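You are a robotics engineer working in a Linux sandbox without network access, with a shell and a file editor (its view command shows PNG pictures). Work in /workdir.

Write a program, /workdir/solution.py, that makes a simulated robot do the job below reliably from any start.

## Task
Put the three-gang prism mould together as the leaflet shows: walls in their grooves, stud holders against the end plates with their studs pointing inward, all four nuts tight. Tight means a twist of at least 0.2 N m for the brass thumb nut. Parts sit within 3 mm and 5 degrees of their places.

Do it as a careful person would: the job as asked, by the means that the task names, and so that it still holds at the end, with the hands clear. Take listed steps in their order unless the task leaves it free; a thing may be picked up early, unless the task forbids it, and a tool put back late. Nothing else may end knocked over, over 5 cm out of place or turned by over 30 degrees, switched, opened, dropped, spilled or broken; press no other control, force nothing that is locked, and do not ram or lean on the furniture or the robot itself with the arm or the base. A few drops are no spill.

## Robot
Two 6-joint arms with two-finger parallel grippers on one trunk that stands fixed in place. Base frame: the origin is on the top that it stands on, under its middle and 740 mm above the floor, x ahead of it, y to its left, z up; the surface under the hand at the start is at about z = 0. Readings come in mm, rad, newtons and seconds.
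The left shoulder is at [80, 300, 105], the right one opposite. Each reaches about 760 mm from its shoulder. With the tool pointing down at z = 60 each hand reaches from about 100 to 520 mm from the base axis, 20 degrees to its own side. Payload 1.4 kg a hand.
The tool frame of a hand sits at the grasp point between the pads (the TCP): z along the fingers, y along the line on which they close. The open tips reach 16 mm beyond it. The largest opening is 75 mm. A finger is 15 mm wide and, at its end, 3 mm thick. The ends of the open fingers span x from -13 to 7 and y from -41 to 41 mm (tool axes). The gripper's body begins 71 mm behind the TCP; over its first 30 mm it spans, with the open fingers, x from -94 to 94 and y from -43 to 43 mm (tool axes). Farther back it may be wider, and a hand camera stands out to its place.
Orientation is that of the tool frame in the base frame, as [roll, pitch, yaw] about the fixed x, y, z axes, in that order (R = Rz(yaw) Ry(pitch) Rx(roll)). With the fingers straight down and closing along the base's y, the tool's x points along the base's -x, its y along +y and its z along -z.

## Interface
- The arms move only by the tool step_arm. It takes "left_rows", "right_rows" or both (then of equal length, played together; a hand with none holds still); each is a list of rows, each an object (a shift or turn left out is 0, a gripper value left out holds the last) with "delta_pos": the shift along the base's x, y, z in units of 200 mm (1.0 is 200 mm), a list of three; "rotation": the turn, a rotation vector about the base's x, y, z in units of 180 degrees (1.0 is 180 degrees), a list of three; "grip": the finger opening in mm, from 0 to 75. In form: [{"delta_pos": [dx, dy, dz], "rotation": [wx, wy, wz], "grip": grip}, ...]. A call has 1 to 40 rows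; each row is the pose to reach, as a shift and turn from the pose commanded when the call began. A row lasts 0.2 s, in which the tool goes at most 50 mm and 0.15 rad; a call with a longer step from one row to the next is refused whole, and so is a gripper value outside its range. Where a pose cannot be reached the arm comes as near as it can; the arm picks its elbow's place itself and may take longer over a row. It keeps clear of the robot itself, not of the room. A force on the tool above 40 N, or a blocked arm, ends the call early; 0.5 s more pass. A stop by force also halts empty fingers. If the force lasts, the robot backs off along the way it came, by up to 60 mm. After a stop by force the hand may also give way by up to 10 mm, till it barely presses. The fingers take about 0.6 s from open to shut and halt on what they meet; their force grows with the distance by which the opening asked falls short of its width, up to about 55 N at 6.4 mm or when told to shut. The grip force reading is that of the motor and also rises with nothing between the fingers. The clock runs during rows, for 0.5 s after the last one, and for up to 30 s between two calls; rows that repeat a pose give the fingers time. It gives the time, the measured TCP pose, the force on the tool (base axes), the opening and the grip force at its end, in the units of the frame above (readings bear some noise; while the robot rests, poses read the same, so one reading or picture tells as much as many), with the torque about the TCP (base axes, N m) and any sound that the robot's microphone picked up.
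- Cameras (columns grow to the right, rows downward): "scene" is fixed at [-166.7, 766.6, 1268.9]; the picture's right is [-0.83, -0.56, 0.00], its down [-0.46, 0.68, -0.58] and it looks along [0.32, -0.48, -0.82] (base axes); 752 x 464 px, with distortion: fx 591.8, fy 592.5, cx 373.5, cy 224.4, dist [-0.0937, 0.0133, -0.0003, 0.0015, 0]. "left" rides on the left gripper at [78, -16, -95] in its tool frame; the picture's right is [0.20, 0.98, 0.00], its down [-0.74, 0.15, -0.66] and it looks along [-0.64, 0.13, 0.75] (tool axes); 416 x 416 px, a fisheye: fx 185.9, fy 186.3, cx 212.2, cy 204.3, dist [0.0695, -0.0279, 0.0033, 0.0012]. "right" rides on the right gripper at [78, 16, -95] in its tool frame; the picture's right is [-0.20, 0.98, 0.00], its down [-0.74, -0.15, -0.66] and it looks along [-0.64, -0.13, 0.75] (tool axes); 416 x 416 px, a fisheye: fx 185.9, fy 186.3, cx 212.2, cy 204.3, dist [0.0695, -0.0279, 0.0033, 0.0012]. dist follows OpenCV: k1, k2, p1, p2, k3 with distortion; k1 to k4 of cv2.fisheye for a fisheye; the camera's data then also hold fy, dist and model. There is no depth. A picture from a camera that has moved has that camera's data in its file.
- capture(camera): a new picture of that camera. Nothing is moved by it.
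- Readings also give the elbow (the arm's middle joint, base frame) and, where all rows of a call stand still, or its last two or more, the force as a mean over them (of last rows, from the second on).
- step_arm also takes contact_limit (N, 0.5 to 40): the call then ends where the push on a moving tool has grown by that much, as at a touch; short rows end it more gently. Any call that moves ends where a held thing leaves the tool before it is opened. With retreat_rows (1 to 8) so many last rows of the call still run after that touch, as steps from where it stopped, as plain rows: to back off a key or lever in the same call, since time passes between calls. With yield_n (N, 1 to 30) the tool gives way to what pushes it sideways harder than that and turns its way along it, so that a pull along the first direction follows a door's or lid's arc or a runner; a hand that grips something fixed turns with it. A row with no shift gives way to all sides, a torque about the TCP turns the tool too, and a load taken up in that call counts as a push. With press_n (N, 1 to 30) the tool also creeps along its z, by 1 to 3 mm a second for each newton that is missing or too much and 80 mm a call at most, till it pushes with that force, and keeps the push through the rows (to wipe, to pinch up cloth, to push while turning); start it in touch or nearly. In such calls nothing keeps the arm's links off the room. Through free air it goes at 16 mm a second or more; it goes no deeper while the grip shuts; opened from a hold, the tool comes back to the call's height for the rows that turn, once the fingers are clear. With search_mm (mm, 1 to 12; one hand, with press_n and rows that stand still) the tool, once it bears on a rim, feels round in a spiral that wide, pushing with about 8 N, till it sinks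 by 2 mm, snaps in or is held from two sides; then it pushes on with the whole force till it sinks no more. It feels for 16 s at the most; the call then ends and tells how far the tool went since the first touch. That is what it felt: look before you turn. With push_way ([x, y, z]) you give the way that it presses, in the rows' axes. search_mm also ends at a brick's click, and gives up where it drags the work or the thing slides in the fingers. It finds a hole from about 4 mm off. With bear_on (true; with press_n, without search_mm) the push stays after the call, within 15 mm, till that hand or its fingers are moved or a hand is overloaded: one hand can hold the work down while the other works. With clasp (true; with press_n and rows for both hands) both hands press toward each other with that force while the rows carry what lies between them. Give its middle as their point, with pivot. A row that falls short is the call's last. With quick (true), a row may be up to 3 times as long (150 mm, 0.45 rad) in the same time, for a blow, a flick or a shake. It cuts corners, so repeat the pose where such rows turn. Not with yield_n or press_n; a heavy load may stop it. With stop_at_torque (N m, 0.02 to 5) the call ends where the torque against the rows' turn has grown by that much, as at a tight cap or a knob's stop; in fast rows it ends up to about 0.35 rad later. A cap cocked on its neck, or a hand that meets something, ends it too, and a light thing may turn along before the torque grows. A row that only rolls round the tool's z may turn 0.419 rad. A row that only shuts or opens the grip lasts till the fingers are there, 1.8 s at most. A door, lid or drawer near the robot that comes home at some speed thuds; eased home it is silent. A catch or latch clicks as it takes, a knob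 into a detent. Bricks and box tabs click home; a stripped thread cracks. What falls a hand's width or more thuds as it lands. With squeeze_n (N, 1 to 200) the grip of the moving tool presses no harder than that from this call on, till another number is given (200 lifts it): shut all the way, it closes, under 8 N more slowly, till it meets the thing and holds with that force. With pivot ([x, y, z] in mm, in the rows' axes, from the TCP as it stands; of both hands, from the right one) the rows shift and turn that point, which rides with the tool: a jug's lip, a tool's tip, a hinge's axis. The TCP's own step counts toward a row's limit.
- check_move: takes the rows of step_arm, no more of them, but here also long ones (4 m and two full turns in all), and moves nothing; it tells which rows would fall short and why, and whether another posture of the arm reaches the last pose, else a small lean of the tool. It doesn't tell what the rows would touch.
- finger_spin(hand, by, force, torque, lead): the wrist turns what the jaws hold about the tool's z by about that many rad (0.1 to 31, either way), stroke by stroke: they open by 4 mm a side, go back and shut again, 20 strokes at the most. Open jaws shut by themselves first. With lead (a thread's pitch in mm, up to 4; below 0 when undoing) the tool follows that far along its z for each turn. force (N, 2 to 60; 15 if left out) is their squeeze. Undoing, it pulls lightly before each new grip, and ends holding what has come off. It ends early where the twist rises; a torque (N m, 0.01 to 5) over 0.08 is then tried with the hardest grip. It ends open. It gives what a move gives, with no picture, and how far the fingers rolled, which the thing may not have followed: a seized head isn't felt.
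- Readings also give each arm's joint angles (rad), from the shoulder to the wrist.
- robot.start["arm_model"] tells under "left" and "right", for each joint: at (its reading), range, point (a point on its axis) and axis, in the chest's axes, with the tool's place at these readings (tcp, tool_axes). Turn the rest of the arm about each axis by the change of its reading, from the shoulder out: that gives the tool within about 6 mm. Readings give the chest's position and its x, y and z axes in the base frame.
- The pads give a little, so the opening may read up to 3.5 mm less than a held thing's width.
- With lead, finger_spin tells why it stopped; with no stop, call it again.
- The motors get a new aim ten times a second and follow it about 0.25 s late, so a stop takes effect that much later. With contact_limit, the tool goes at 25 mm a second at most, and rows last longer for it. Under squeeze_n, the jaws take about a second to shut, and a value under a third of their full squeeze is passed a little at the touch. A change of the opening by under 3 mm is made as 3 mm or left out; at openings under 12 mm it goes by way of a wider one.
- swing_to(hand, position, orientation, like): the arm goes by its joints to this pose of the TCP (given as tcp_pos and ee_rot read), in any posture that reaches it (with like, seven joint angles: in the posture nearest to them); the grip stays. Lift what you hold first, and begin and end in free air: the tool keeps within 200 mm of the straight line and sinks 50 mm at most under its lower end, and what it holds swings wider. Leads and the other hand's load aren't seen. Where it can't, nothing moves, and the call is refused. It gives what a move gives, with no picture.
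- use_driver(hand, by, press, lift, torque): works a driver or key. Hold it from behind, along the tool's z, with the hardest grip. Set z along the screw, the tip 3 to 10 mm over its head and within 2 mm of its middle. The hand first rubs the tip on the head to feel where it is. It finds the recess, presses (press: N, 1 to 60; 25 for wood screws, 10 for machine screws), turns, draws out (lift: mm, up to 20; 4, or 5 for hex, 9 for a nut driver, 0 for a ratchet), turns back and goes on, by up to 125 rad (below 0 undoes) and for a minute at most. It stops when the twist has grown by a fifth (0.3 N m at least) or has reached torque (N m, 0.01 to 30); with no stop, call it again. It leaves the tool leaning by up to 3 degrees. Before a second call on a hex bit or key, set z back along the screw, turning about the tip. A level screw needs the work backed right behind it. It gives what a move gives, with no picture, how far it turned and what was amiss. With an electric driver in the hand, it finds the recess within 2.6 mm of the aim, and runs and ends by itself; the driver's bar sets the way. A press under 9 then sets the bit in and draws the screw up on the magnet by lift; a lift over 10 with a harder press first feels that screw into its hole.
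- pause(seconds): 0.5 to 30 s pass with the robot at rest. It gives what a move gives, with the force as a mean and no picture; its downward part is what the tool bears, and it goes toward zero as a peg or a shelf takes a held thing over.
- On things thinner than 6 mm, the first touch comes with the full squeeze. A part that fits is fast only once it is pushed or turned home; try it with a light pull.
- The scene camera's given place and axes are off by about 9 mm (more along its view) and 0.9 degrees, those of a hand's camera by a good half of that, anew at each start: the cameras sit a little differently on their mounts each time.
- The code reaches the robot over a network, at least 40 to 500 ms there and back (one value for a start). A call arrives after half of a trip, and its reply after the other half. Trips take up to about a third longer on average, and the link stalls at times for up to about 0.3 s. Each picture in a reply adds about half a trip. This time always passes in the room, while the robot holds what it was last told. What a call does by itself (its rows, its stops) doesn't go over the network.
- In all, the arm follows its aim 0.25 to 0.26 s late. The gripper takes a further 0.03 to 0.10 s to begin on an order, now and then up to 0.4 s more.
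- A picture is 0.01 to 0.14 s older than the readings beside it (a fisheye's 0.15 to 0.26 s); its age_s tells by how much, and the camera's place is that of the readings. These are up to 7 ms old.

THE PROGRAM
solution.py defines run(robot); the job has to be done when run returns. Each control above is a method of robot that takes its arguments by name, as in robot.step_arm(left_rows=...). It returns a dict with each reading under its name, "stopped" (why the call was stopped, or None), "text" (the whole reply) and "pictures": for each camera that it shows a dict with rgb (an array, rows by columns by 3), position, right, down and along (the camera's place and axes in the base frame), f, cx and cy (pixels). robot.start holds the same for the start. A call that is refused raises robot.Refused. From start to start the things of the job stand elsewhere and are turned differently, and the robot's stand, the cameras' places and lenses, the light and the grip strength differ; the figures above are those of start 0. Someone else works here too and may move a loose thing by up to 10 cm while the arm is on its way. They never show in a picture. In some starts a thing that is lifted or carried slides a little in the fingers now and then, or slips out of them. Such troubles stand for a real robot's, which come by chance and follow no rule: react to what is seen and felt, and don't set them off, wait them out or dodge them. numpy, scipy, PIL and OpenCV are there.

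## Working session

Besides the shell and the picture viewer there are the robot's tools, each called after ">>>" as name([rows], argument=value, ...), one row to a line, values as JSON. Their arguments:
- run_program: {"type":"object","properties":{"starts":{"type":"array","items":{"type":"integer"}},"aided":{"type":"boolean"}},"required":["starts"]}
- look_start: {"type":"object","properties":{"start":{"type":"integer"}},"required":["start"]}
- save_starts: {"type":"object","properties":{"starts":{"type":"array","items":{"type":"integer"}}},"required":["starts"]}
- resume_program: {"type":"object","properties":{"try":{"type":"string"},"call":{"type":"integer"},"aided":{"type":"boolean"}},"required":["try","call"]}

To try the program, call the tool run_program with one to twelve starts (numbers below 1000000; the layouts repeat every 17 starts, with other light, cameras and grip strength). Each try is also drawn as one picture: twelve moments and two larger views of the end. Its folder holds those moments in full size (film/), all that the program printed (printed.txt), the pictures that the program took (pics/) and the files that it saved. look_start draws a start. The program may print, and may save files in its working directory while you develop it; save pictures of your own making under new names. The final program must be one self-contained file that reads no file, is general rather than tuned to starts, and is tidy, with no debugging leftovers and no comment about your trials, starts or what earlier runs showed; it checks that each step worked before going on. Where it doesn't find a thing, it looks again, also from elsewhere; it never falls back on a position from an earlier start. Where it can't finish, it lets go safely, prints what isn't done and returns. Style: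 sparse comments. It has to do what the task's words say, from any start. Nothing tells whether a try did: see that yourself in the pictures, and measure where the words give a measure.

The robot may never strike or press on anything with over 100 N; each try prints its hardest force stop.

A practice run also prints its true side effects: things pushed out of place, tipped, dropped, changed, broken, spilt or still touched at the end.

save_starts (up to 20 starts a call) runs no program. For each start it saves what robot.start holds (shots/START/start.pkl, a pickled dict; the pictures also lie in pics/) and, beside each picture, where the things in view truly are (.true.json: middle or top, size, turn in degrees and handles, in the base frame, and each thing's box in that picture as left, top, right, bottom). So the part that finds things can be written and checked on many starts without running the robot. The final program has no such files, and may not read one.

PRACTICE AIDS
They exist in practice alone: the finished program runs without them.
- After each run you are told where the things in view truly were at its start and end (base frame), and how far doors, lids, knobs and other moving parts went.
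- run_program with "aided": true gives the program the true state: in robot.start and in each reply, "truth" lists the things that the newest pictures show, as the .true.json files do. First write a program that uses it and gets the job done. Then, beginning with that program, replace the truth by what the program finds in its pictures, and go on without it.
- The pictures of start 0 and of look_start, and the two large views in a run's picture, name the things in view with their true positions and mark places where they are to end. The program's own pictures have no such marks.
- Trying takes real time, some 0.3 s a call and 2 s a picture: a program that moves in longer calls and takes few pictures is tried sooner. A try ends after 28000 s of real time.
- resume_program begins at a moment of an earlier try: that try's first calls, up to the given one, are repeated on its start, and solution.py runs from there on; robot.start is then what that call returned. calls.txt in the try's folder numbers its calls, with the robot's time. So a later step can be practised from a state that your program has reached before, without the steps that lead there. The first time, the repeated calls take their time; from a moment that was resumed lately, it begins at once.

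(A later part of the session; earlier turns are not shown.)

```bash
cd /workdir; cat src/h_job.py; cat src/e_plan.py
```

```text
# ---------------------------------------------------------------- the job

TIGHT = 0.45
LOOSE_HOLDER = frame((0, 10, 0))


class Stuck(Exception):
    """The job cannot go on."""


class Job(Handler):
    def place(self, arm, goal):
        """Puts the held part into its seat, given in the base plate's frame."""
        part = arm.part
        if part.kind == "nut":
            self.start_thread(arm, goal)
        elif part.kind == "holder":
            base, grasp = self.insert(arm, goal), inv(arm.held)
            self.let_go(arm, self.base.pose @ goal, spare=6)
            self.pinch(arm, part, goal @ inv(LOOSE_HOLDER), grasp, base)
        else:
            self.insert(arm, goal)
            self.let_go(arm, self.base.pose @ goal, goal)

    def pinch(self, arm, holder, seat, grasp, base):
        """Draws a holder that stands in its bay against the end plate, by gripping both."""
        tool = seat @ frame((0, -2, 0)) @ grasp
        arm.grip(44)
        for _ in range(2):
            self.reach(arm, shifted(base @ tool, 38 * Z), tries=2)
            base = self.sight_mould(arm, self.look(arm), base)
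            self.reach(arm, base @ tool, within=1.5)
            arm.grip(0)
            log("PINCH", arm.width)  # dbg
            snug = 20 < arm.width < 22.8
            arm.grip(arm.width + 12 if snug else 44)
            self.lift(arm, 40)
            if snug:
                holder.pose, holder.seat = self.base.pose @ seat, seat
                return
        self.lose(holder)
        raise Trouble("a stud holder does not sit against its end plate")

    # ------------------------------------------------------------ nuts

    def arc(self, arm, tool, axis, span, drop=0.0):
        """Commands that turn the tool clockwise about an upright axis, and the lead that friction asks for on the way."""
        t = np.linspace(0, 1, int(span / 0.29) + 2)
        path, room = arm.solve(np.array([shifted(turned(tool, axis, -Z * span * s), -Z * drop * s) for s in t]))
        path = path[:max(2, np.argmax(np.r_[room[1:], -1] < 0.02) + 1)]
        return path, 0.8 * FRICTION * np.sign(np.gradient(path, axis=0))

    def start_thread(self, arm, seat):
        """Sets the held nut on its stud and turns it until a light pull shows that the thread has caught."""
        nut, depth = arm.part, KINDS["nut"].depth
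        for attempt in range(4):
            base, d = self.line_up(arm, seat, depth)
            self.wiggle(arm, 2.5, 2)
            base, d = self.offset(arm, seat, base)
            log("RESULT nut", attempt, d[:3], d[3:] / DEG)  # dbg
            if np.linalg.norm(d[:2]) < 3 and d[2] < depth + 1:
                path, lead = self.arc(arm, shifted(arm.pose(), -Z), apply(arm.pose() @ arm.held, middle_of("nut")), 3.1, 1.0)
                arm.play(np.vstack([path + lead, path[-1]]), quick=True)
                low, rest = arm.pose()[2, 3], arm.aim
                up = arm.solve(shifted(arm.pose(), 6 * Z))[0]
                arm.play([up + FRICTION * np.sign(up - arm.q)] * 2)
                log("PULL", arm.pose()[2, 3] - low, arm.force, len(path))  # dbg
                if arm.pose()[2, 3] - low < 3:
                    arm.play([rest] * 2)
                    self.let_go(arm, self.base.pose @ seat, seat, 16)
                    return
            self.lift(arm, 18, 50)
        raise Trouble("a thumb nut does not catch its thread")

    def nut_height(self, arm, nut, base):
        """The base plate as the arm sees it, and how far a nut on its stud is over the clamp bar."""
        view = self.look(arm)
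        base = self.sight_mould(arm, view, base, without=nut)
        T = shifted(base @ nut.seat, 3 * Z)
        fit = Fit([view], [(nut.shape, T)], prior((0.3, 0.3, 3), 0), T[:3, 3], seek=4)
        show("nut", view, fit)  # dbg
        log("nut height", fit.nudge[:3] + (0, 0, 3), fit.support, fit.seen)  # dbg
        if fit.support < 0.4:
            raise Trouble("a thumb nut is not to be made out on its stud")
        return base, fit.nudge[2] + 3

    def twist(self, arm, axis):
        """The torque (N m) that the hand meets about an upright axis."""
        return arm.reply[arm.name + "_torque"][2] + np.cross(arm.pose()[:3, 3] - axis, arm.force)[2] / 1000

    def snug(self, arm, axis):
        """Turns a nut in small steps with a hard grip; True once it takes the wanted torque."""
        arm.grip(0)
        tool, aim, angle, twist = arm.pose(), arm.aim - arm.q, 0.0, 0.0
        while angle < 0.9:
            angle += 0.02 + 0.06 * ramp(twist, 0.35, 0.1)
            arm.play([arm.solve(turned(tool, axis, -Z * angle))[0] + aim] * 2)
            twist = self.twist(arm, axis)
            log("  snug", angle, twist, arm.reply[arm.name + "_torque"], arm.force, arm.width, gap(tool, arm.pose())[5], (arm.aim - arm.q) * 1000)  # dbg
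            if twist > TIGHT:
                return True
        return False

    def tighten(self, nut):
        """Runs a nut down stroke by stroke, and makes it tight."""
        K = KINDS["nut"]
        spans, starts = self.strokes(nut, nut.pose)
        a, g = np.unravel_index(np.argmax(spans - K.costs), spans.shape)
        arm, span, tool = self.arms[a], spans[a, g], inv(self.base.pose) @ starts[a, g] @ K.grasps[g]
        log("TIGHTEN", arm.name, span, K.grasps[g][:3, 2])  # dbg
        if span < 0.5:
            raise Trouble("a thumb nut is out of reach")
        arm.grip(46)
        self.travel(arm, arm.solve(shifted(self.base.pose @ tool, 36 * Z))[0])
        base, height = self.nut_height(arm, nut, None)
        stopped = False
        for stroke in range(int(60 / span) + 4):
            if stroke % 4 == 0 or stopped:
                self.reach(arm, shifted(base @ tool, Z * max(height, 0)), tries=2)
                base, height = self.nut_height(arm, nut, base)
            axis, start = (base @ nut.seat)[:3, 3], shifted(base @ tool, Z * max(height, 0))
            if stopped and height < 2.5:
                self.reach(arm, start, tries=2)
                nut.tight = self.snug(arm, axis)
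                arm.grip(46)
                if nut.tight:
                    self.lift(arm, 36)
                    return
                self.reach(arm, start, 200, tries=1)
            path, lead = self.arc(arm, start, axis, span, span / (2 * np.pi))
            arm.grip(0, 20)
            if not 22 < arm.width < 27:
                raise Trouble("the fingers missed a thumb nut")
            stopped = not arm.play(np.vstack([(path + lead)[1:], (path + lead)[-1]]), quick=True, stop_at_torque=0.15)
            log("STROKE", stroke, stopped, height, self.twist(arm, axis), arm.force, arm.width, ((arm.aim - arm.q) * 1000).round())  # dbg
            done = np.argmin(np.abs(path - arm.q).sum(1))
            arm.play(np.vstack([arm.aim] * 3 + [(path - lead)[done::-1]]), 46, quick=True)
            height -= span / (2 * np.pi) * done / (len(path) - 1)
        raise Trouble("a thumb nut does not get tight")

    # ------------------------------------------------------------ the order of work, and what is done about troubles

    def occupant(self, kind, seat):
        return next((p for p in self.parts if p.kind == kind and p.seat is not None and
                     np.linalg.norm(apply(p.seat, middle_of(kind)) - apply(seat, middle_of(kind))) < 5), None)

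    def advance(self, kind, seat):
        """Makes one move towards filling a seat."""
        seat = seat @ LOOSE_HOLDER if kind == "holder" else seat
        move = self.plan(kind, seat)
        for _ in range(2):
            if not move:
                self.parts = [p for p in self.parts if p.kind not in KINDS or p.seat is not None]
                self.survey([])
                move = self.plan(kind, seat)
        if not move:
            raise Stuck("there is no %s in sight that can be brought to its place" % KINDS[kind].name)
        part, arm, g, goal, final = move
        goal = inv(self.base.pose) @ goal if final else goal
        self.pick(arm, part, KINDS[kind].grasps[g], KINDS[kind].widths[g])
        if arm.part and final:
            self.place(arm, goal)
        elif arm.part:
            self.set_down(arm, goal)
        elif self.hints:
            self.search()

    def clear_hands(self):
        """Lifts the hands out of wherever they are, and stands down what they hold."""
        for arm in self.arms:
            if arm.part and arm.width < 3:
                arm.part.pose = arm.pose() @ arm.held
                self.lose(arm.part)
                arm.take(None, None)
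            if not arm.part and arm.opening < arm.width - 3:
                arm.grip(arm.width + 10)
            if not arm.parked:
                low = apply(arm.pose(), self.balls(arm)[:, :3])[:, 2].min()
                self.lift(arm, max((85 if self.floor(arm.pose()[None, :2, 3])[0] >= PLATE else 55) - low, 5), 50)
            if arm.part:
                rest = ON_BACK if arm.part.kind == "holder" and abs(arm.held[2, 1]) > 0.85 else np.eye(4)
                spot = self.best_spot(arm.part, rest, [(0, arm, inv(arm.held), arm.width + 10)])[1]
                if spot is None:
                    raise Trouble("there is no place to put the %s down" % KINDS[arm.part.kind].name)
                self.set_down(arm, spot)

    def persist(self, step, done, tries):
        """Repeats a step until it is done, getting clear after each trouble."""
        trouble = Trouble("a step does not come to an end")
        for _ in range(tries):
            if done():
                return
            try:
                if self.upset:
                    self.clear_hands()
                    if self.hints:
                        self.search()
                    self.upset = False
                step()
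            except Trouble as caught:
                trouble, self.upset = caught, True
                log("TROUBLE", caught)  # dbg
            checkpoint(self)  # dbg
        if not done():
            raise Stuck(trouble)

    def assemble(self):
        for kind in KINDS:
            for seat in seats(kind):
                self.persist(lambda: self.advance(kind, seat), lambda: self.occupant(kind, seat), 12)
                part = self.occupant(kind, seat)
                if kind == "nut":
                    self.persist(lambda: self.tighten(part), lambda: part.tight, 4)

    def work(self):
        self.fold_up()
        self.get_bearings()
        self.survey(self.views[:])
        checkpoint(self)  # dbg
        self.assemble()
        for arm in self.arms:
            self.park(arm)


# ---------------------------------------------------------------- room to move, grasps

def hand_balls(name, opening):
    """Centres and radii of balls that cover the hand, in the tool's frame."""
    levels = [(16.5, -5, 2.3), (11, -10, 3.3), (5, -16, 4.4), (-3, -23, 5.8), (-11, -30, 7.3), (-20, -38, 11), (-30, -46, 15),
              (-40, -55, 19), (-50, -64, 23)]
    finger = [(x, t, z) for z, far, thick in levels for x in np.linspace(far, 6.4, int((6.4 - far) / 7) + 2) for t in (0, thick)]
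    balls = [np.c_[finger_points(finger, side, opening), np.zeros(len(finger))] for side in (-1, 1)]
    y = camera_mount(name)[1, 3]
    body = [(x, y, -74, 18) for x in (-82, -60, -38, -14) for y in (-33, -11, 11, 33)]
    body += [(80, y, -100, 28), (50, 0.7 * y, -115, 18), (20, 0.4 * y, -125, 18), (-44, 0, -110, 42), (-44, 0, -155, 42), (-44, 0, -205, 62)]
    return np.vstack(balls + [body])


def part_balls(kind, radius):
    """Balls of this radius over a part's boxes."""
    grids = [np.stack(np.meshgrid(*[np.linspace(a, b, int((b - a) / 13) + 2) for a, b in box.T]), -1).reshape(-1, 3)
             for box in SHAPES[kind].boxes]
    points = np.vstack(grids)
    return np.c_[points, np.full(len(points), radius)]


def clearance(centres, radii, obstacles, floor=True):
    """For each set of balls in a batch, the least distance (up to 30 mm) to the table and the obstacles."""
    least = np.minimum((centres[..., 2] - radii).min(-1), 30) if floor else np.full(centres.shape[:-2], 30.0)
    flat, radii = centres.reshape(-1, 3), np.broadcast_to(radii, centres.shape[:-1]).ravel()
    owner = np.repeat(np.arange(least.size), centres.shape[-2])
    least = np.array(least).ravel()
    low, high = flat.min(0) - 95, flat.max(0) + 95
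    for boxes, T in obstacles:
        corners = apply(T, boxes.mean((0, 1))) + np.outer((-1, 1), np.abs(T[:3, :3]) @ np.ptp(boxes, axis=(0, 1)))
        if (corners[0] > high).any() or (corners[1] < low).any():
            continue
        local = apply(inv(T), flat)
        outside = np.maximum(boxes[:, 0].min(0) - local, local - boxes[:, 1].max(0)).max(1)
        near = np.flatnonzero(outside - radii < least[owner])
        d = np.maximum(boxes[:, 0] - local[near, None], local[near, None] - boxes[:, 1])
        distance = np.linalg.norm(np.maximum(d, 0), axis=-1) + np.minimum(d.max(-1), 0)
        np.minimum.at(least, owner[near], distance.min(1) - radii[near])
    return least.reshape(centres.shape[:-2])


def room_for(balls, poses, obstacles, floor=True):
    return clearance(apply(poses, balls[:, :3]), balls[:, 3], obstacles, floor)


def grasps(eye, tips, tilts, shifts=(0,), yaws=(0,)):
    """Tool poses that close along an upright part's y, with the fingertips at these heights and the camera above eye, and their costs."""
    corners = finger_points(FINGER_OUTLINE[1:4] + [(6.4, 0, 16.4)], 1, 0)
    poses, costs = [], []
    for tip, yaw, tilt, shift in product(tips, yaws, tilts, shifts):
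        R = rot(Y * tilt * DEG) @ DOWN
        pad = R @ (0, 0, 6 if tip < 15 else 11)
        poses.append(frame(turn=Z * yaw * DEG) @ frame((shift - pad[0], 0, tip - (corners @ R.T)[:, 2].min()), R))
        costs.append((tilt / 20) ** 2 + abs(shift) / 8 + (tip - tips[0]) / 6)
    sighted = apply(np.array(poses), camera_mount("left")[:3, 3])[:, 2] > eye
    return np.array(poses)[sighted], np.array(costs)[sighted]


ON_BACK = frame((0, 19.5, 4), 90 * DEG * X)


def holder_grasps():
    """Grasps by the faces, and by the stud for a holder that lies on its back: the steepest of these can stand it up."""
    faces, stud = grasps(75, (28,), TILTS, (-5, 0, 5), (0, 180)), grasps(0, (10.5,), (-48, -20, 0, 20, 44), yaws=(90, 270))
    poses, costs = np.concatenate([faces[0], inv(ON_BACK) @ stud[0]]), np.r_[faces[1], stud[1]]
    return poses[poses[:, 2, 2] < 0.01], costs[poses[:, 2, 2] < 0.01]


class Kind:
    """How a kind of part is handled: its name, its mass (kg), its width between the pads, how deep it goes into its seat,
    its grasps, and the turns (degrees) that leave it looking the same."""

    def __init__(self, name, mass, width, depth, holds, *turns):
        self.name, self.mass, self.depth = name, mass, depth
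        self.grasps, self.costs = holds
        self.widths = np.where(np.abs(self.grasps[:, 1, 1]) > 0.5, width, 6)
        self.turns = np.array([np.eye(3)] + [rot(v * DEG) for v in turns])


TILTS = range(-42, 43, 6)
FLIPS = (180 * X, 180 * Y, 180 * Z)
KINDS = dict(end=Kind("end plate", 0.70, 14, 58, grasps(76, (12, 21), TILTS, (0, -9, 9, -18, 18), (0, 180)), 180 * Y),
             wall=Kind("wall", 0.57, 10, 40, grasps(76, (12, 21), TILTS, (0, -9, 9, -18, 18)), *FLIPS),
             holder=Kind("stud holder", 0.11, 8, 40, holder_grasps(), 90 * Y, 180 * Y, 270 * Y),
             bar=Kind("clamp bar", 0.40, 30, 18, grasps(46, (2.5,), range(-24, 25, 6), (0, -8, 8)), *FLIPS),
             nut=Kind("thumb nut", 0.07, 26, 8, grasps(30, (4,), range(-48, 49, 6)), *[a * Z for a in range(10, 360, 10)]))


def twins(kind, pose):
    """The poses that look the same as this one and stand as nearly upright as any of them."""
    poses = np.array([pose @ frame(middle_of(kind), R) @ frame(-middle_of(kind)) for R in KINDS[kind].turns])
    return poses[poses[:, 2, 2] > poses[:, 2, 2].max() - 0.1]


def seats(kind):
    """The places of a kind of part, in the base plate's frame."""
    if kind == "end":
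        return [flat_pose(s * STUD_X, 0, PLATE, s * np.pi / 2) for s in (1, -1)]
    if kind == "wall":
        return [flat_pose(0, y, PLATE, 0) for y in GROOVES]
    if kind == "holder":
        return [flat_pose(s * (STUD_X - 11), y, PLATE, s * np.pi / 2) for s in (1, -1) for y in BAYS]
    if kind == "bar":
        return [flat_pose(s * STUD_X, 0, PLATE + HEIGHT, np.pi / 2) for s in (1, -1)]
    return [flat_pose(x, y, PLATE + HEIGHT + BAR, 0) for x in (STUD_X, -STUD_X) for y in (STUD_Y, -STUD_Y)]


def hold_costs(arm, tools, obstacles, lift, opening):
    """How awkward each of these tool poses is, also when lifted; infinite where it cannot be taken."""
    stack = np.stack([tools, shifted(tools, Z * lift)])
    room = arm.solve(stack)[1].min(0)
    costs = np.where(room > 0.05, 0.1 / np.maximum(room, 0.05), np.inf)
    opening = np.broadcast_to(opening, costs.shape)
    for width in np.unique(opening) if obstacles is not None else ():
        good = np.isfinite(costs) & (opening == width)
        if good.any():
            clear = room_for(hand_balls(arm.name, width), stack[:, good], obstacles).min(0)
            costs[good] += np.where(clear > 1.2, 3 / np.maximum(clear, 1.2), np.inf)
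    return costs
```

```bash
cd /workdir; cat src/f_bench.py
```

```text
# ---------------------------------------------------------------- the bench: what stands where, and how to get about

class Part:
    def __init__(self, kind, pose):
        self.kind, self.pose, self.shape = kind, pose, SHAPES[kind]
        self.seat, self.handled, self.tight = None, False, False


POSTS = np.array([[(-45, -45, 0), (45, 45, 900)]] + [box for y in (-300, 300) for box in (
    [(20, y - 45, 0), (110, y + 45, 150)], [(22, y - 102, 0), (98, y + 102, 20)])], float)
PARTITION = np.array([[(-900, 85, 0), (900, 300, 900)]], float)
ARM_SLACK = prior((2, 2, 1.5), 0.6)


def slab(height):
    return np.array([[(-200, -900, 0), (1000, 900, height)]], float), np.eye(4)


class Bench:
    def __init__(self, robot):
        self.robot = robot
        self.arms = [Arm(robot, "left"), Arm(robot, "right")]
        self.parts = []
        self.base = self.leaflet = self.top = None
        self.sightings, self.views = [], []
        self.fixtures = [(POSTS, np.eye(4))]
        self.unseen = [slab(50)]
        self.hints, self.ghosts = [], []
        self.upset = False
        self.rng = np.random.default_rng(0)

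    def obstacles(self, *skip):
        return self.fixtures + self.unseen + [(p.shape.boxes, p.pose) for p in self.parts if p not in skip]

    def scenery(self, *skip):
        return [(p.shape, p.pose) for p in self.parts if p not in skip]

    def mould(self):
        return [self.base] + [p for p in self.parts if p.seat is not None]

    def look(self, arm=None):
        """A picture from a hand's camera or the scene's, with a mask of what the robot leaves open."""
        view = arm.look() if arm else View(self.robot.capture(camera="scene")["pictures"]["scene"])
        view.open = view.clear.copy()
        for other in self.arms:
            if other.part:
                other.part.pose = other.pose() @ other.held
            centres, radii = other.body()
            count = 16 if other is arm else None
            blot(view, view.open, centres[:count], radii[:count])
        return view

    def balls(self, arm):
        balls = hand_balls(arm.name, arm.opening)
        if arm.part:
            held = part_balls(arm.part.kind, 0)
            balls = np.vstack([balls, np.c_[apply(arm.held, held[:, :3]), held[:, 3]]])
        return balls

    def elbow_room(self, arm, q):
        """For each posture, the least gap of the arm to the mast and the partition, and of the hand to its own arm."""
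        bones = arm.bones(q)
        hand = hand_balls(arm.name, arm.opening)[-22:]
        own = np.linalg.norm(apply(arm.pose(q), hand[:, :3])[:, :, None] - bones[:, None, 4:15], axis=-1) - hand[:, 3:] - 42
        return np.minimum(clearance(bones[:, 8:], 40, [(POSTS[:1], np.eye(4))] + self.fixtures[1:]), own.min((1, 2)))

    def raised(self, arm, q, height):
        """A posture with the tool straight above where it is, or else with the arm lifted from the shoulder."""
        T = arm.pose(q)
        rise = max(0.0, height - T[2, 3])
        up, room = arm.solve(shifted(T, Z * rise))
        return up if room > 0.05 else q + np.eye(6)[1] * rise / arm.chain.jacobian(q)[2, 1]

    def travel(self, arm, goal, speed=200.0):
        """Takes the hand to these joint readings on a way that keeps clear of everything."""
        for other in self.arms:
            if other is not arm and not other.parked:
                self.park(other)
        self.route(arm, goal, speed)

    def route(self, arm, goal, speed=200.0):
        start, balls, obstacles = arm.q, self.balls(arm), self.obstacles(arm.part)
        ways = [[start, goal]]
        for pull in (0, 0.5, 1):
            for height in (100, 130, 170) if pull == 0 else (130,):
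                ups = [self.raised(arm, q, height) for q in (start, goal)]
                pulled = [q + pull * (arm.home - q) * (0, 1, 1, 1, 0, 0) for q in ups]
                ways.append([start, ups[0]] + (pulled if pull else []) + [ups[1], goal])
        room = lambda q: np.minimum(room_for(balls, arm.pose(q), obstacles), self.elbow_room(arm, q) + 18)
        ends = room(np.array([start, goal]))
        best = (-np.inf, None)
        for way in ways:
            path = np.vstack([np.linspace(a, b, 2 + int(np.abs(b - a).max() / 0.04)) for a, b in zip(way, way[1:])])
            poses = arm.pose(path)
            away = [np.linalg.norm(apply(poses, balls[::9, :3]) - apply(poses[i], balls[::9, :3]), axis=-1).max(-1) for i in (0, -1)]
            need = np.minimum(18, np.minimum(*[end - 1.5 + 0.15 * d for end, d in zip(ends, away)]))
            spare = (room(path) - need).min()
            best = max(best, (spare, way), key=lambda entry: entry[0])
            if spare > 0:
                break
        log("route", arm.name, len(best[1]), best[0])  # dbg
        if best[0] < -8:
            raise Blocked("there is no free way for the %s hand" % arm.name)
        arm.parked = False
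        way = [q for q, before in zip(best[1][1:], best[1]) if np.abs(q - before).max() > 1e-3]
        for q in way:
            lead = arm.drag(q) * np.sign(q - arm.q) * (np.abs(q - arm.q) > 0.002)
            arm.glide(arm.aim_for(q) + lead, speed, rest=int(q is way[-1]))

    def park(self, arm):
        self.route(arm, arm.home)
        arm.parked = True

    def viewpoints(self, arm, target, distances, count, margin=29):
        """Random postures, clear of everything, in which the hand's camera has the target well in view."""
        rng, foot = self.rng, arm.chain.point[0]
        heading = np.arctan2(*(target - foot)[1::-1])
        R = (axis_turns(Z, heading) @ axis_turns(Y, rng.uniform(-0.75, 0.2, count)) @ axis_turns(X, rng.normal(0, 0.2, count))
             @ axis_turns(Z, rng.uniform(-1.8, 1.8, count)) @ DOWN)
        ray = unit(np.c_[rng.normal(0, 0.15, count), rng.uniform(-0.75, -0.2, count), np.ones(count)])
        sight = apply(arm.mount, ray * rng.uniform(*distances, (count, 1)))
        tools = np.tile(np.eye(4), (count, 1, 1))
        tools[:, :3, :3], tools[:, :3, 3] = R, target - (R @ sight[..., None])[..., 0]
        q, room = arm.solve(tools)
        good = np.flatnonzero(room > 0.12)
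        if len(good):
            good = good[(room_for(self.balls(arm), tools[good], self.obstacles(arm.part)) >= margin) & (self.elbow_room(arm, q[good]) > 15)]
        return q[good], tools[good]

    def in_view(self, arm, tools, points):
        """Which points the hand's camera would show from each of these poses of the tool."""
        eyes = tools @ arm.mount
        return arm.view.shows(arm.view.project((points - eyes[:, None, :3, 3]) @ eyes[:, :3, :3]), arm.view.clear)

    def visit(self, arm, postures):
        """Goes to the first of these postures that has a free way to it, and gives its number."""
        for i, posture in enumerate(postures[:6]):
            try:
                self.travel(arm, posture)
                return i
            except Blocked:
                continue

    # ------------------------------------------------------------ calibration

    def find_mount(self, arm):
        """Where the camera sits on the hand, from the outline of the open fingers."""
        nominal = camera_mount(arm.name)
        view = View(self.robot.capture(camera=arm.name)["pictures"][arm.name])
        view.pose = nominal
        spread = joined(prior(3.5, 0.3), np.r_[6 * nominal[:3, 2], 0, 0, 0][:, None])
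        for widen in (1, 2):
            fit = Fit([view], [(finger_shape(arm.width), np.eye(4))], spread * np.repeat((widen, 1), 3)[:, None], (0, 0, 0), seek=8)
            log("mount", arm.name, fit.nudge[:3], fit.support)  # dbg
            if fit.support > 0.85:
                arm.mount, arm.view = inv(fit.moved(np.eye(4))) @ nominal, view
                mask_hand(view, arm.mount, arm.width)
                return True
        return False

    def sight_base(self, arm, spread):
        view, tool = self.look(arm), arm.pose()
        fit = Fit([view], [(self.base.shape, self.base.pose)], spread, tool[:3, 3], self.scenery(self.base), seek=5)
        show("calib", view, fit)  # dbg
        if fit.support > 0.7 and fit.seen > 50:
            self.note_base(arm, view, fit.moved(self.base.pose), 3 * np.linalg.inv(fit.info + np.linalg.inv(4 * spread @ spread.T)))

    def note_base(self, arm, view, seen, noise):
        slack = arm.chain.jacobian(arm.q) * (0.0015, 0.0015, 0.002, 0.004, 0.004, 0.004)
        noise = noise + slack @ slack.T + prior(0.3, 0.1) ** 2
        self.sightings.append((arm, arm.q, inv(seen) @ arm.pose(), np.linalg.inv(np.linalg.cholesky(noise))))
        self.views.append(view)
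        self.adjust()

    def adjust(self):
        """The arms' errors and the base plate's place that best explain all sightings of the plate."""
        spread = np.r_[ERROR_SPREAD, ERROR_SPREAD, 30, 30, 0.1]
        mean = np.r_[ERROR_MEAN, ERROR_MEAN, self.base.pose[:2, 3], yaw_of(self.base.pose)]
        state = np.r_[self.arms[0].error, self.arms[1].error, mean[26:]]
        for _ in range(3):
            rows, misses = [np.diag(1 / spread)], [(mean - state) / spread]
            for arm, q, tool, whiten in self.sightings:
                T = self.base.pose @ tool
                miss = whiten @ gap(arm.pose(q), T)
                slope = np.zeros((6, 29))
                first = 13 * self.arms.index(arm)
                slope[:, first:first + 13] = arm.error_slope(q)
                slope[:, 26:] = -about(np.eye(6)[:, [0, 1, 5]], self.base.pose[:3, 3], T[:3, 3])
                trust = 1 / np.sqrt(1 + miss @ miss / 30) if len(self.sightings) > 3 else 1
                rows.append(trust * whiten @ slope)
                misses.append(trust * miss)
            state = state + np.linalg.lstsq(np.vstack(rows) * spread, np.concatenate(misses), rcond=None)[0] * spread
            self.arms[0].error, self.arms[1].error = state[:13], state[13:26]
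            self.base.pose = flat_pose(state[26], state[27], 0, state[28])
        for view, (arm, _, tool, _) in zip(self.views, self.sightings):
            view.pose = self.base.pose @ tool @ arm.mount
        log("adjust", np.array([np.linalg.norm(m) for m in misses[1:]]).round(1))  # dbg

    def calibrate(self, arm, wanted=8):
        """Looks at the base plate from postures that tell most about the arm's errors."""
        known = np.eye(13)
        for attempt in range(2 * wanted):
            done = sum(s[0] is arm for s in self.sightings)
            if done >= wanted:
                break
            postures, tools = self.viewpoints(arm, self.base.pose[:3, 3], (190, 300) if done else (260, 340), 600)
            shown = self.in_view(arm, tools, apply(self.base.pose, self.base.shape.samples[::9, 0] * (1.15, 1.15, 1))).mean(1)
            postures = postures[np.argsort(-shown)[:max(3, len(shown) * (done + 1) // (done + 4))]]
            postures = self.rng.permutation(postures)[:60]
            slopes = np.array([np.linalg.solve(prior(1, 0.3), arm.error_slope(q)) * ERROR_SPREAD for q in postures])
            order = np.argsort([0.3 * np.abs(q - arm.q).max() - np.linalg.slogdet(known + s.T @ s)[1] for q, s in zip(postures, slopes)])
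            taken = self.visit(arm, postures[order])
            if taken is not None:
                known += slopes[order[taken]].T @ slopes[order[taken]]
                self.sight_base(arm, prior(14, 2.5) if done < 2 else prior(6, 1.8) if done < 4 else prior(3, 1))
        log("error", arm.name, arm.error[:10] * 1000, arm.error[10:], self.base.pose[:2, 3], yaw_of(self.base.pose) / DEG)  # dbg
        if sum(s[0] is arm for s in self.sightings) < wanted / 2:
            raise Trouble("the %s hand's camera does not make out the base plate" % arm.name)
```

```bash
cd /workdir; cat src/fa_survey.py
```

```text
# ---------------------------------------------------------------- finding the parts

class Survey(Bench):
    def put_leaflet(self, pose):
        """Notes the leaflet, and the partition that stands behind it."""
        self.leaflet = Part("leaflet", pose)
        self.parts = [p for p in self.parts if p.kind != "leaflet"] + [self.leaflet]
        self.fixtures[1:] = [(PARTITION, flat_pose(pose[0, 3], pose[1, 3], 0, yaw_of(pose)))]

    def fold_up(self):
        """Draws both arms in and finds where their cameras sit."""
        for arm in self.arms:
            self.route(arm, np.r_[arm.q[0], arm.home[1:]])
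            found = self.find_mount(arm)
            for pan in (0.5, -0.4, 1):
                if not found:
                    self.route(arm, arm.home * (pan, 1, 1, 1, 1, 1))
                    found = self.find_mount(arm)
            self.park(arm)
            if not found:
                raise Trouble("the %s hand's camera does not make out its fingers" % arm.name)

    def overview(self):
        """Notes the leaflet from the scene camera's pictures, and gives the likely poses of the base plate."""
        found = dict(leaflet=[], base=[])
        for pan in (1, -0.7, 0.2):
            for arm in self.arms:
                self.route(arm, arm.home * (pan, 1, 1, 1, 1, 1))
            view = self.look()
            for kind, entries in found.items():
                for _, T in Hunt(view, kind, lambda _: 0, self.rng).run(view.open, count=5000)[:5]:
                    fit = Fit([view], [(SHAPES[kind], T)], prior((12, 12, 4), (1, 1, 3)), T[:3, 3])
                    entries.append((fit.merit * min(fit.seen / 60, 1), fit.moved(T)))
                entries.sort(key=lambda entry: -entry[0])
                log(kind, [(round(s, 2), *T[:2, 3].round()) for s, T in entries[:4]])  # dbg
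            show("first", view, parts=[(SHAPES[k], e[0][1]) for k, e in found.items()])  # dbg
            if all(entries and entries[0][0] > 0.45 for entries in found.values()):
                break
        for arm in self.arms:
            self.park(arm)
        if not found["leaflet"]:
            raise Trouble("the leaflet is not to be seen")
        self.put_leaflet(found["leaflet"][0][1])
        ahead = apply(self.fixtures[1][1], (0, -215, 0))
        return [T for _, T in found["base"] if np.linalg.norm(T[:3, 3] - ahead) < 200][:2]

    def find_base(self, guesses):
        """Finds the base plate before the leaflet with a hand's camera, while that is not yet calibrated."""
        for attempt in range(6):
            target = guesses[0][:3, 3] if guesses and attempt < 4 else apply(self.fixtures[1][1], (0, -215, 0))
            arm = sorted(self.arms, key=lambda arm: -arm.side * target[1])[attempt % 2]
            postures, tools = self.viewpoints(arm, target, (270, 350), 1500)
            shown = self.in_view(arm, tools, target + 170 * axis_turns(Z, np.arange(24) * np.pi / 12) @ X).mean(1)
            aside = np.linalg.norm(((tools @ arm.mount)[:, :3, 3] - target)[:, :2], axis=1)
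            if self.visit(arm, postures[np.argsort(aside / 500 - shown)]) is None:
                continue
            view, tool = self.look(arm), arm.pose()[:3, 3]
            near = view.open - blot(view, view.open.copy(), target[None], 110)
            tries = [(T, prior(10, 2.5)) for _, T in Hunt(view, "base", lambda _: -20, self.rng).run(near, 1, (25, 0.04, 0.04))[:3]]
            tries += [(T, joined(about(prior(8, 2.5), tool, T[:3, 3]), prior((14, 14, 0), (0, 0, 2)))) for T in guesses]
            fits = [(Fit([view], [(SHAPES["base"], T)], spread, T[:3, 3], seek=5), T) for T, spread in tries]
            fit, T = max(fits, key=lambda entry: entry[0].merit * min(entry[0].seen, 100), default=(None, None))
            log("base", [(round(f.support, 2), round(f.seen), *f.moved(T)[:3, 3].round()) for f, T in fits])  # dbg
            show("first", view, fit)  # dbg
            if fit and fit.support > 0.75 and fit.seen > 60:
                T = fit.moved(T) @ frame(turn=Z * np.pi * (T[1, 0] < 0))
                self.base = Part("base", flat_pose(T[0, 3], T[1, 3], 0, yaw_of(T)))
                self.parts.append(self.base)
                self.note_base(arm, view, T, prior(3, 0.7) ** 2)
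                return
        raise Trouble("the base plate is not to be seen")

    def get_bearings(self):
        """Finds the leaflet and the base plate, and calibrates both arms on the plate."""
        self.parts, self.sightings, self.views = [], [], []
        guesses = self.overview()
        self.unseen = [slab(50), (SHAPES["leaflet"].boxes + [[(-25, 0, 0), (25, 25, 25)]], self.leaflet.pose)]
        self.find_base(guesses)
        for arm in sorted(self.arms, key=lambda arm: arm.parked):
            self.calibrate(arm)
        offsets = [(self.base.pose - T)[:3, 3] * (1, 1, 0) for T in guesses if np.linalg.norm((self.base.pose - T)[:2, 3]) < 60]
        T = shifted(self.leaflet.pose, offsets[0] if offsets else 0)
        fit = Fit(self.best_views("leaflet", T, self.views), [(SHAPES["leaflet"], T)], prior((10, 10, 2), (1, 0.5, 2)), T[:3, 3], self.scenery(self.leaflet))
        log("leaflet", T[:3, 3], fit.nudge, fit.support, fit.seen)  # dbg
        self.put_leaflet(fit.moved(T) if fit.support > 0.5 else T)

    # ------------------------------------------------------------ where to look

    def find_edges(self, views):
        """Notes the bench top's frame and how far it reaches to the sides and the front, from where the views show its colour."""
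        grid = np.array([(x, y, 0.0) for x in range(-840, 841, 12) for y in range(-560, 441, 12)])
        middle = self.fixtures[1][1] @ frame((0, -300, 0))
        votes, weights = np.full(len(grid), 0.001), np.full(len(grid), 0.005)
        for view in views:
            P = apply(inv(view.pose) @ middle, grid)
            uv = view.project(P)
            weight = view.shows(uv, view.open) * (P[:, 2] > 0) * (300 / np.linalg.norm(P, axis=1)) ** 4
            votes += weight * (1 - 2 * np.maximum(sample(view.colour("steel"), uv), sample(view.colour("blue"), uv)))
            weights += weight
        options = []
        for yaw in np.arange(-12, 13) * DEG:
            x, y, _ = (grid @ rot(Z * yaw)).T
            sums = [np.bincount((out[band] / 12).astype(int), (votes / weights)[band]).cumsum() for out, band in (
                (-x, (x < 0) & (abs(y) < 320)), (x, (x > 0) & (abs(y) < 320)), (-y, (y < 0) & (abs(x) < 480)))]
            options.append((sum(s.max() for s in sums), yaw, [12 * s.argmax() + 12 for s in sums]))
        _, yaw, (left, right, front) = max(options)
        self.top = middle @ frame(turn=Z * yaw), np.array([(-max(left, 450), -max(front, 300)), (max(right, 450), 370)])
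        log("bench", yaw / DEG, left, right, front)  # dbg

    def on_bench(self, points, margin=0):
        local, (low, high) = apply(inv(self.top[0]), points)[..., :2], self.top[1]
        return ((local > low + margin) & (local < high - margin)).all(-1)

    def table(self):
        """Points over the bench top that nothing fixed covers."""
        points = np.array([(x, y, 20.0) for x in range(-140, 900, 40) for y in range(-760, 761, 40)])
        points = points[self.on_bench(points, 20)]
        return points[clearance(points[:, None], np.zeros(1), self.fixtures + [(self.leaflet.shape.boxes, self.leaflet.pose)], False) > 15]

    def covered(self, view, eyes, points, mask):
        """How well a camera like the view's, at each of these poses, shows each point within a mask."""
        P = (points - eyes[:, None, :3, 3]) @ eyes[:, :3, :3]
        distance = np.linalg.norm(P, axis=-1)
        steep = (eyes[:, None, 2, 3] - points[:, 2]) / distance
        return (view.shows(view.project(P), mask) * ramp(distance, 520, 340) * ramp(steep, 0.45, 0.7)
                * ramp(P[..., 2] / distance, 0.42, 0.68))

    def shown(self, view, points, *skip):
        return self.covered(view, view.pose[None], points, view.open)[0] * ~hidden(points, view, self.scenery(*skip))

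    def best_views(self, kind, T, views, count=3):
        points = apply(T, corners_of(kind))
        worth = [self.shown(v, points, self.leaflet).mean() / np.linalg.norm(v.pose[:3, 3] - T[:3, 3]) for v in views]
        return [views[i] for i in np.argsort(worth)[::-1][:count] if worth[i] >= 0.3 * max(worth)]

    def explore(self, points, views, least):
        """Adds the picture that does most to show each of these points twice with its surroundings, if one is worth taking."""
        inner = lambda mask: cv2.erode(mask, cv2.getStructuringElement(cv2.MORPH_ELLIPSE, (31, 31)))
        shown = [self.covered(view, view.pose[None], points, inner(view.open))[0] for view in views]
        wanted = np.clip(1 - 0.65 * sum(shown, np.zeros(len(points))), 0, 1)
        options = []
        for arm in [arm for arm in self.arms if arm.part] or self.arms:
            mine = wanted * (np.linalg.norm(points - arm.chain.point[0], axis=1) < 850)
            for target in points[self.rng.choice(len(points), 10, p=mine / mine.sum())] if mine.sum() > 0.1 else []:
                postures, tools = self.viewpoints(arm, target, (230, 430), 80)
                if len(postures):
                    gain = np.minimum(0.65 * self.covered(arm.view, tools @ arm.mount, points, inner(arm.view.clear)), wanted).sum(1)
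                    gain *= (0.75 if arm.parked else 1) / (1 + 0.1 * np.abs(postures - arm.q).max(1))
                    options.append((gain.max(), arm, postures[gain.argmax()]))
        for gain, arm, posture in sorted(options, key=lambda entry: -entry[0])[:5]:
            if gain > least and self.visit(arm, [posture]) is not None:
                views.append(self.look(arm))
                log("explore", gain, wanted.sum())  # dbg
                show("survey", views[-1])  # dbg
                return True
        return False

    # ------------------------------------------------------------ what the pictures show

    def floor(self, places):
        """The height of what lies under these places: the table, the rack or the mould."""
        height = np.zeros(len(places))
        for part in self.mould() + [p for p in self.parts if p.kind == "rack"]:
            size = part.shape.boxes[0, 1]
            inside = (np.abs(apply(inv(part.pose), np.c_[places, height])[:, :2]) < size[:2]).all(1)
            height[inside] = np.maximum(height[inside], part.pose[2, 3] + size[2])
        return height

    def fresh(self, view, kind, loose):
        """The pixels that show the bench, less those that known things of this kind's colour take up."""
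        h, w = view.mask.shape
        eye, grid = view.pose[:3, 3], np.stack(np.meshgrid(np.arange(2, w, 4), np.arange(2, h, 4)), -1)
        rays = view.rays(grid.reshape(-1, 2)) @ view.pose[:3, :3].T
        ground = eye + rays * (-eye[2] / np.minimum(rays[:, 2:], -0.01))
        free = self.on_bench(ground, -20) & (rays[:, 2] < -0.3)
        known = [p for p in self.parts if p is self.leaflet or COLOURS[p.kind] == COLOURS[kind] and not (loose and p is self.base)]
        for boxes, T in self.fixtures[:1] + [(p.shape.boxes, p.pose) for p in known]:
            free[free] = ~blocked(apply(inv(T), ground[free]), apply(inv(T), eye), boxes + [[-4] * 3, [4] * 3])
        return view.open * cv2.resize(free.reshape(grid.shape[:2]).astype(np.uint8), (w, h), interpolation=cv2.INTER_NEAREST)

    def rested(self, kind, T):
        """The pose near this one in which the part rests on what is under it."""
        middle, R = apply(T, middle_of(kind)), T[:3, :3]
        ups = [R @ rot(-X * rest * DEG) @ up for rest in RESTS[kind] for up in (Z, -Z)] + [R @ X, -R @ X] * (kind in ("holder", "nut"))
        up = max(ups, key=lambda up: up[2])
        if up[2] > np.cos(6 * DEG):
            R = rot(unit(np.cross(up, Z)) * np.arccos(min(up[2], 1))) @ R
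        points = (part_balls(kind, 0)[:, :3] - middle_of(kind)) @ R.T
        floors = np.zeros(len(points)) if kind == "rack" else self.floor(middle[:2] + points[:, :2])
        heights = np.r_[np.unique(floors) - points[:, 2].min(), (floors - points[:, 2]).max()]
        middle[2] = heights[np.argmin(np.abs(heights - middle[2]))]
        return frame(middle, R) @ frame(-middle_of(kind))

    def weigh(self, kind, T, views, others, lean=1.0):
        """How well the views bear out a part near this pose, how much of it they show, and its pose."""
        shape, centre = SHAPES[kind], apply(T, middle_of(kind))
        spread = prior((5, 5, 3.5), (lean, lean, max(lean, 250 / np.ptp(shape.boxes[..., 0]))))
        rows = []
        for view in views:
            fit = Fit([view], [(shape, T)], spread, centre, others, seek=2)
            pose = fit.moved(T)
            merit = fit.merit * ramp(share(view, COLOURS[kind], tinted(kind, pose), others), 0.1, 0.6)
            if kind == "holder":
                stud = apply(pose, np.linspace((0, 8, 19.5), (0, 16, 19.5), 6))
                merit *= ramp(share(view, "steel", stud, others + [(BARE_HOLDER, pose)], 0.3), -0.6, 0.4)
            if fit.seen > 10:
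                rows.append((merit, fit.seen, fit.nudge))
        if not rows:
            return 0.0, 0.0, T
        merit, seen, nudges = map(np.array, zip(*rows))
        nudge = np.average(nudges, 0, seen * np.maximum(merit, 0.01) ** 3)
        return merit @ seen / seen.sum(), seen.sum(), nudged(frame(centre), nudge) @ frame(-centre) @ T

    def overlaps(self, kind, T):
        things = [(p.shape.boxes, p.pose) for p in self.parts if p.kind not in ("rack", "base") or kind == "rack"]
        core = np.c_[middle_of(kind) + 0.6 * (part_balls(kind, 0)[:, :3] - middle_of(kind)), part_balls(kind, 0)[:, 3]]
        return room_for(core, T[None], things + self.fixtures[:1], False)[0] < -1

    def missing(self, *kinds):
        return sum(COUNTS[kind] - sum(p.kind == kind for p in self.parts) for kind in kinds or KINDS)

    def candidates(self, views, kinds, loose):
        """Unlike poses, the likeliest first, in which these views may show the missing parts."""
        pool, kept = [], []
        for view, kind in product(views, [kind for kind in kinds if self.missing(kind)]):
            hunt, fresh = Hunt(view, kind, (lambda _: 0) if kind == "rack" else self.floor, self.rng), self.fresh(view, kind, loose)
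            found = hunt.run(fresh, 3, (6, 0.1, 0.25), 5000) if loose else hunt.run(fresh)
            pool += [(score, kind, T) for score, T in found if score > 0.35]
        for _, kind, T in sorted(pool, key=lambda entry: -entry[0]):
            marks = np.r_[apply(T, middle_of(kind)), 30 * np.abs(T[:3, :2]).ravel()]
            if not any(k == kind and np.abs(marks - m).max() < 5 for k, m in kept):
                kept.append((kind, marks))
                if self.missing(kind) and not self.overlaps(kind, T):
                    yield kind, T

    def find_rack(self, views):
        results = [self.weigh(kind, T, self.best_views(kind, T, views), self.scenery())
                   for kind, T in islice(self.candidates(views, ["rack"], False), 8)]
        merit, _, T = max(results, key=lambda entry: entry[0], default=(0, 0, None))
        log("rack", sorted(round(r[0], 2) for r in results))  # dbg
        if merit > 0.3:
            self.parts.append(Part("rack", self.rested("rack", T)))

    def detect(self, views, loose=False, fresh=0):
        """Adds the missing parts that these views, or the last so many, show, the plainest first; loose ones may lie in any way."""
        doubtful = []
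        for kind, T in islice(self.candidates(views[-fresh:], KINDS, loose), 20 if fresh else 80):
            shown, lean = self.best_views(kind, T, views), 4.0 if loose or kind == "holder" else 1.0
            results = [self.weigh(k, pose, shown, self.scenery(), lean) + (k,) for k, pose in rivals(kind, T)]
            merit, seen, T, kind = max(results, key=lambda entry: entry[0])
            merit *= ramp(seen, 15, 25 if kind in ("nut", "holder") else 70)
            if merit > 0.7:
                self.admit(kind, T)
            elif merit > 0.55 and all(np.linalg.norm(T[:3, 3] - place) > 30 for place in self.ghosts):
                doubtful.append((min(merit, self.weigh(kind, self.rested(kind, T), shown, self.scenery(), lean)[0]), kind, T))
            log("weighed", kind, [round(r[0], 2) for r in results], seen, T[:3, 3].round(), round(yaw_of(T) / DEG), T[2, :3]) if merit > 0.55 else 0  # dbg
        for merit, kind, T in sorted(doubtful, key=lambda entry: -entry[0]):
            if merit > 0.55:
                self.admit(kind, T)

    def admit(self, kind, T):
        """Adds a part at the resting pose near this one, if it can be there."""
        pose = self.rested(kind, T)
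        middle = apply(pose, middle_of(kind))
        beside = room_for(part_balls(kind, 0), pose[None], [(self.leaflet.shape.boxes, self.leaflet.pose)], False)[0]
        on_plate = (np.abs(apply(inv(self.base.pose), middle)[:2]) < (145, 120)).all()
        expected = COLOURS[kind] != "steel" or not on_plate or any(np.linalg.norm(hint - middle) < 150 for hint in self.hints)
        if expected and self.missing(kind) and not self.overlaps(kind, pose) and self.on_bench(middle, 12) and beside > 3 and abs(pose[2, 3] - T[2, 3]) < 12:
            self.parts.append(Part(kind, pose))
            log("found", kind, pose[:3, 3].round())  # dbg

    def survey(self, views):
        """Looks all over the bench for the rack and the parts."""
        self.unseen = [slab(50)]
        for _ in range(20):
            self.find_edges(self.views + views)
            if not self.explore(self.table(), views, 3.5):
                break
        if self.missing("rack"):
            self.find_rack(views)
        self.detect(views)
        self.detect(views, True)
        self.search()

    def search(self):
        """Looks for missing parts, first where they were last known to be."""
        table = self.table()
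        areas = [table[np.linalg.norm((table - hint)[:, :2], axis=1) < radius] for radius in (90, 180) for hint in self.hints]
        self.unseen, taken = [slab(80)], []
        for points in areas + [table]:
            views = []
            while self.missing() and len(points) and len(views) < 20 and self.explore(points, views, 0.006 * len(points) + 0.7):
                taken.append(views[-1])
                if self.missing("rack") and self.missing("holder"):
                    self.find_rack(taken)
                self.detect(taken, fresh=1)
                self.detect(taken, True, fresh=1)
        self.unseen, self.hints = [], []

    def lose(self, part):
        log("LOST", part.kind, part.pose[:3, 3])  # dbg
        self.parts.remove(part)
        self.hints.append(part.pose[:3, 3])
        if not part.handled:
            self.ghosts.append(part.pose[:3, 3])

    def review(self, view, place, target=None):
        """Brings the loose things round a place up to date from a view; False if one is gone or is not as it was taken to be."""
        same = True
        loose = [p for p in self.parts if p.kind in COUNTS and p.seat is None and all(p is not arm.part for arm in self.arms)]
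        for part in sorted(loose, key=lambda p: (p is target, p.kind != "rack")):
            away = clearance(place[None, None], np.zeros(1) + 150, [(part.shape.boxes, part.pose)], False)[0] + 150
            shown = self.shown(view, apply(part.pose, corners_of(part.kind) * (0.9, 0.9, 1)), part).mean()
            if part is not target and (away > 160 or shown < 0.35):
                continue
            lean = 4.0 if part.kind == "holder" else 1.0 if abs(part.pose[2, 2]) > 0.999 else 3.0
            looks = [(k, T) for k, T in rivals(part.kind, part.pose) if k == part.kind][:2 if part is target else 1]
            results = [self.weigh(k, T, [view], self.scenery(part), lean) for k, T in looks]
            flipped = len(results) > 1 and results[1][0] > results[0][0] + 0.06
            merit, seen, T = results[int(flipped)]
            log("review", part.kind, part is target, shown, [round(r[0], 2) for r in results], seen, gap(part.pose, T)[:3])  # dbg
            if merit > (0.35 if part.kind == "rack" else 0.45) and (away < 100 or part is target):
                part.pose, same = self.rested(part.kind, T), same and not flipped
            elif part is target or merit < 0.15 and shown > 0.6 and part.kind != "rack":
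                self.lose(part)
                same = False
        return same
```

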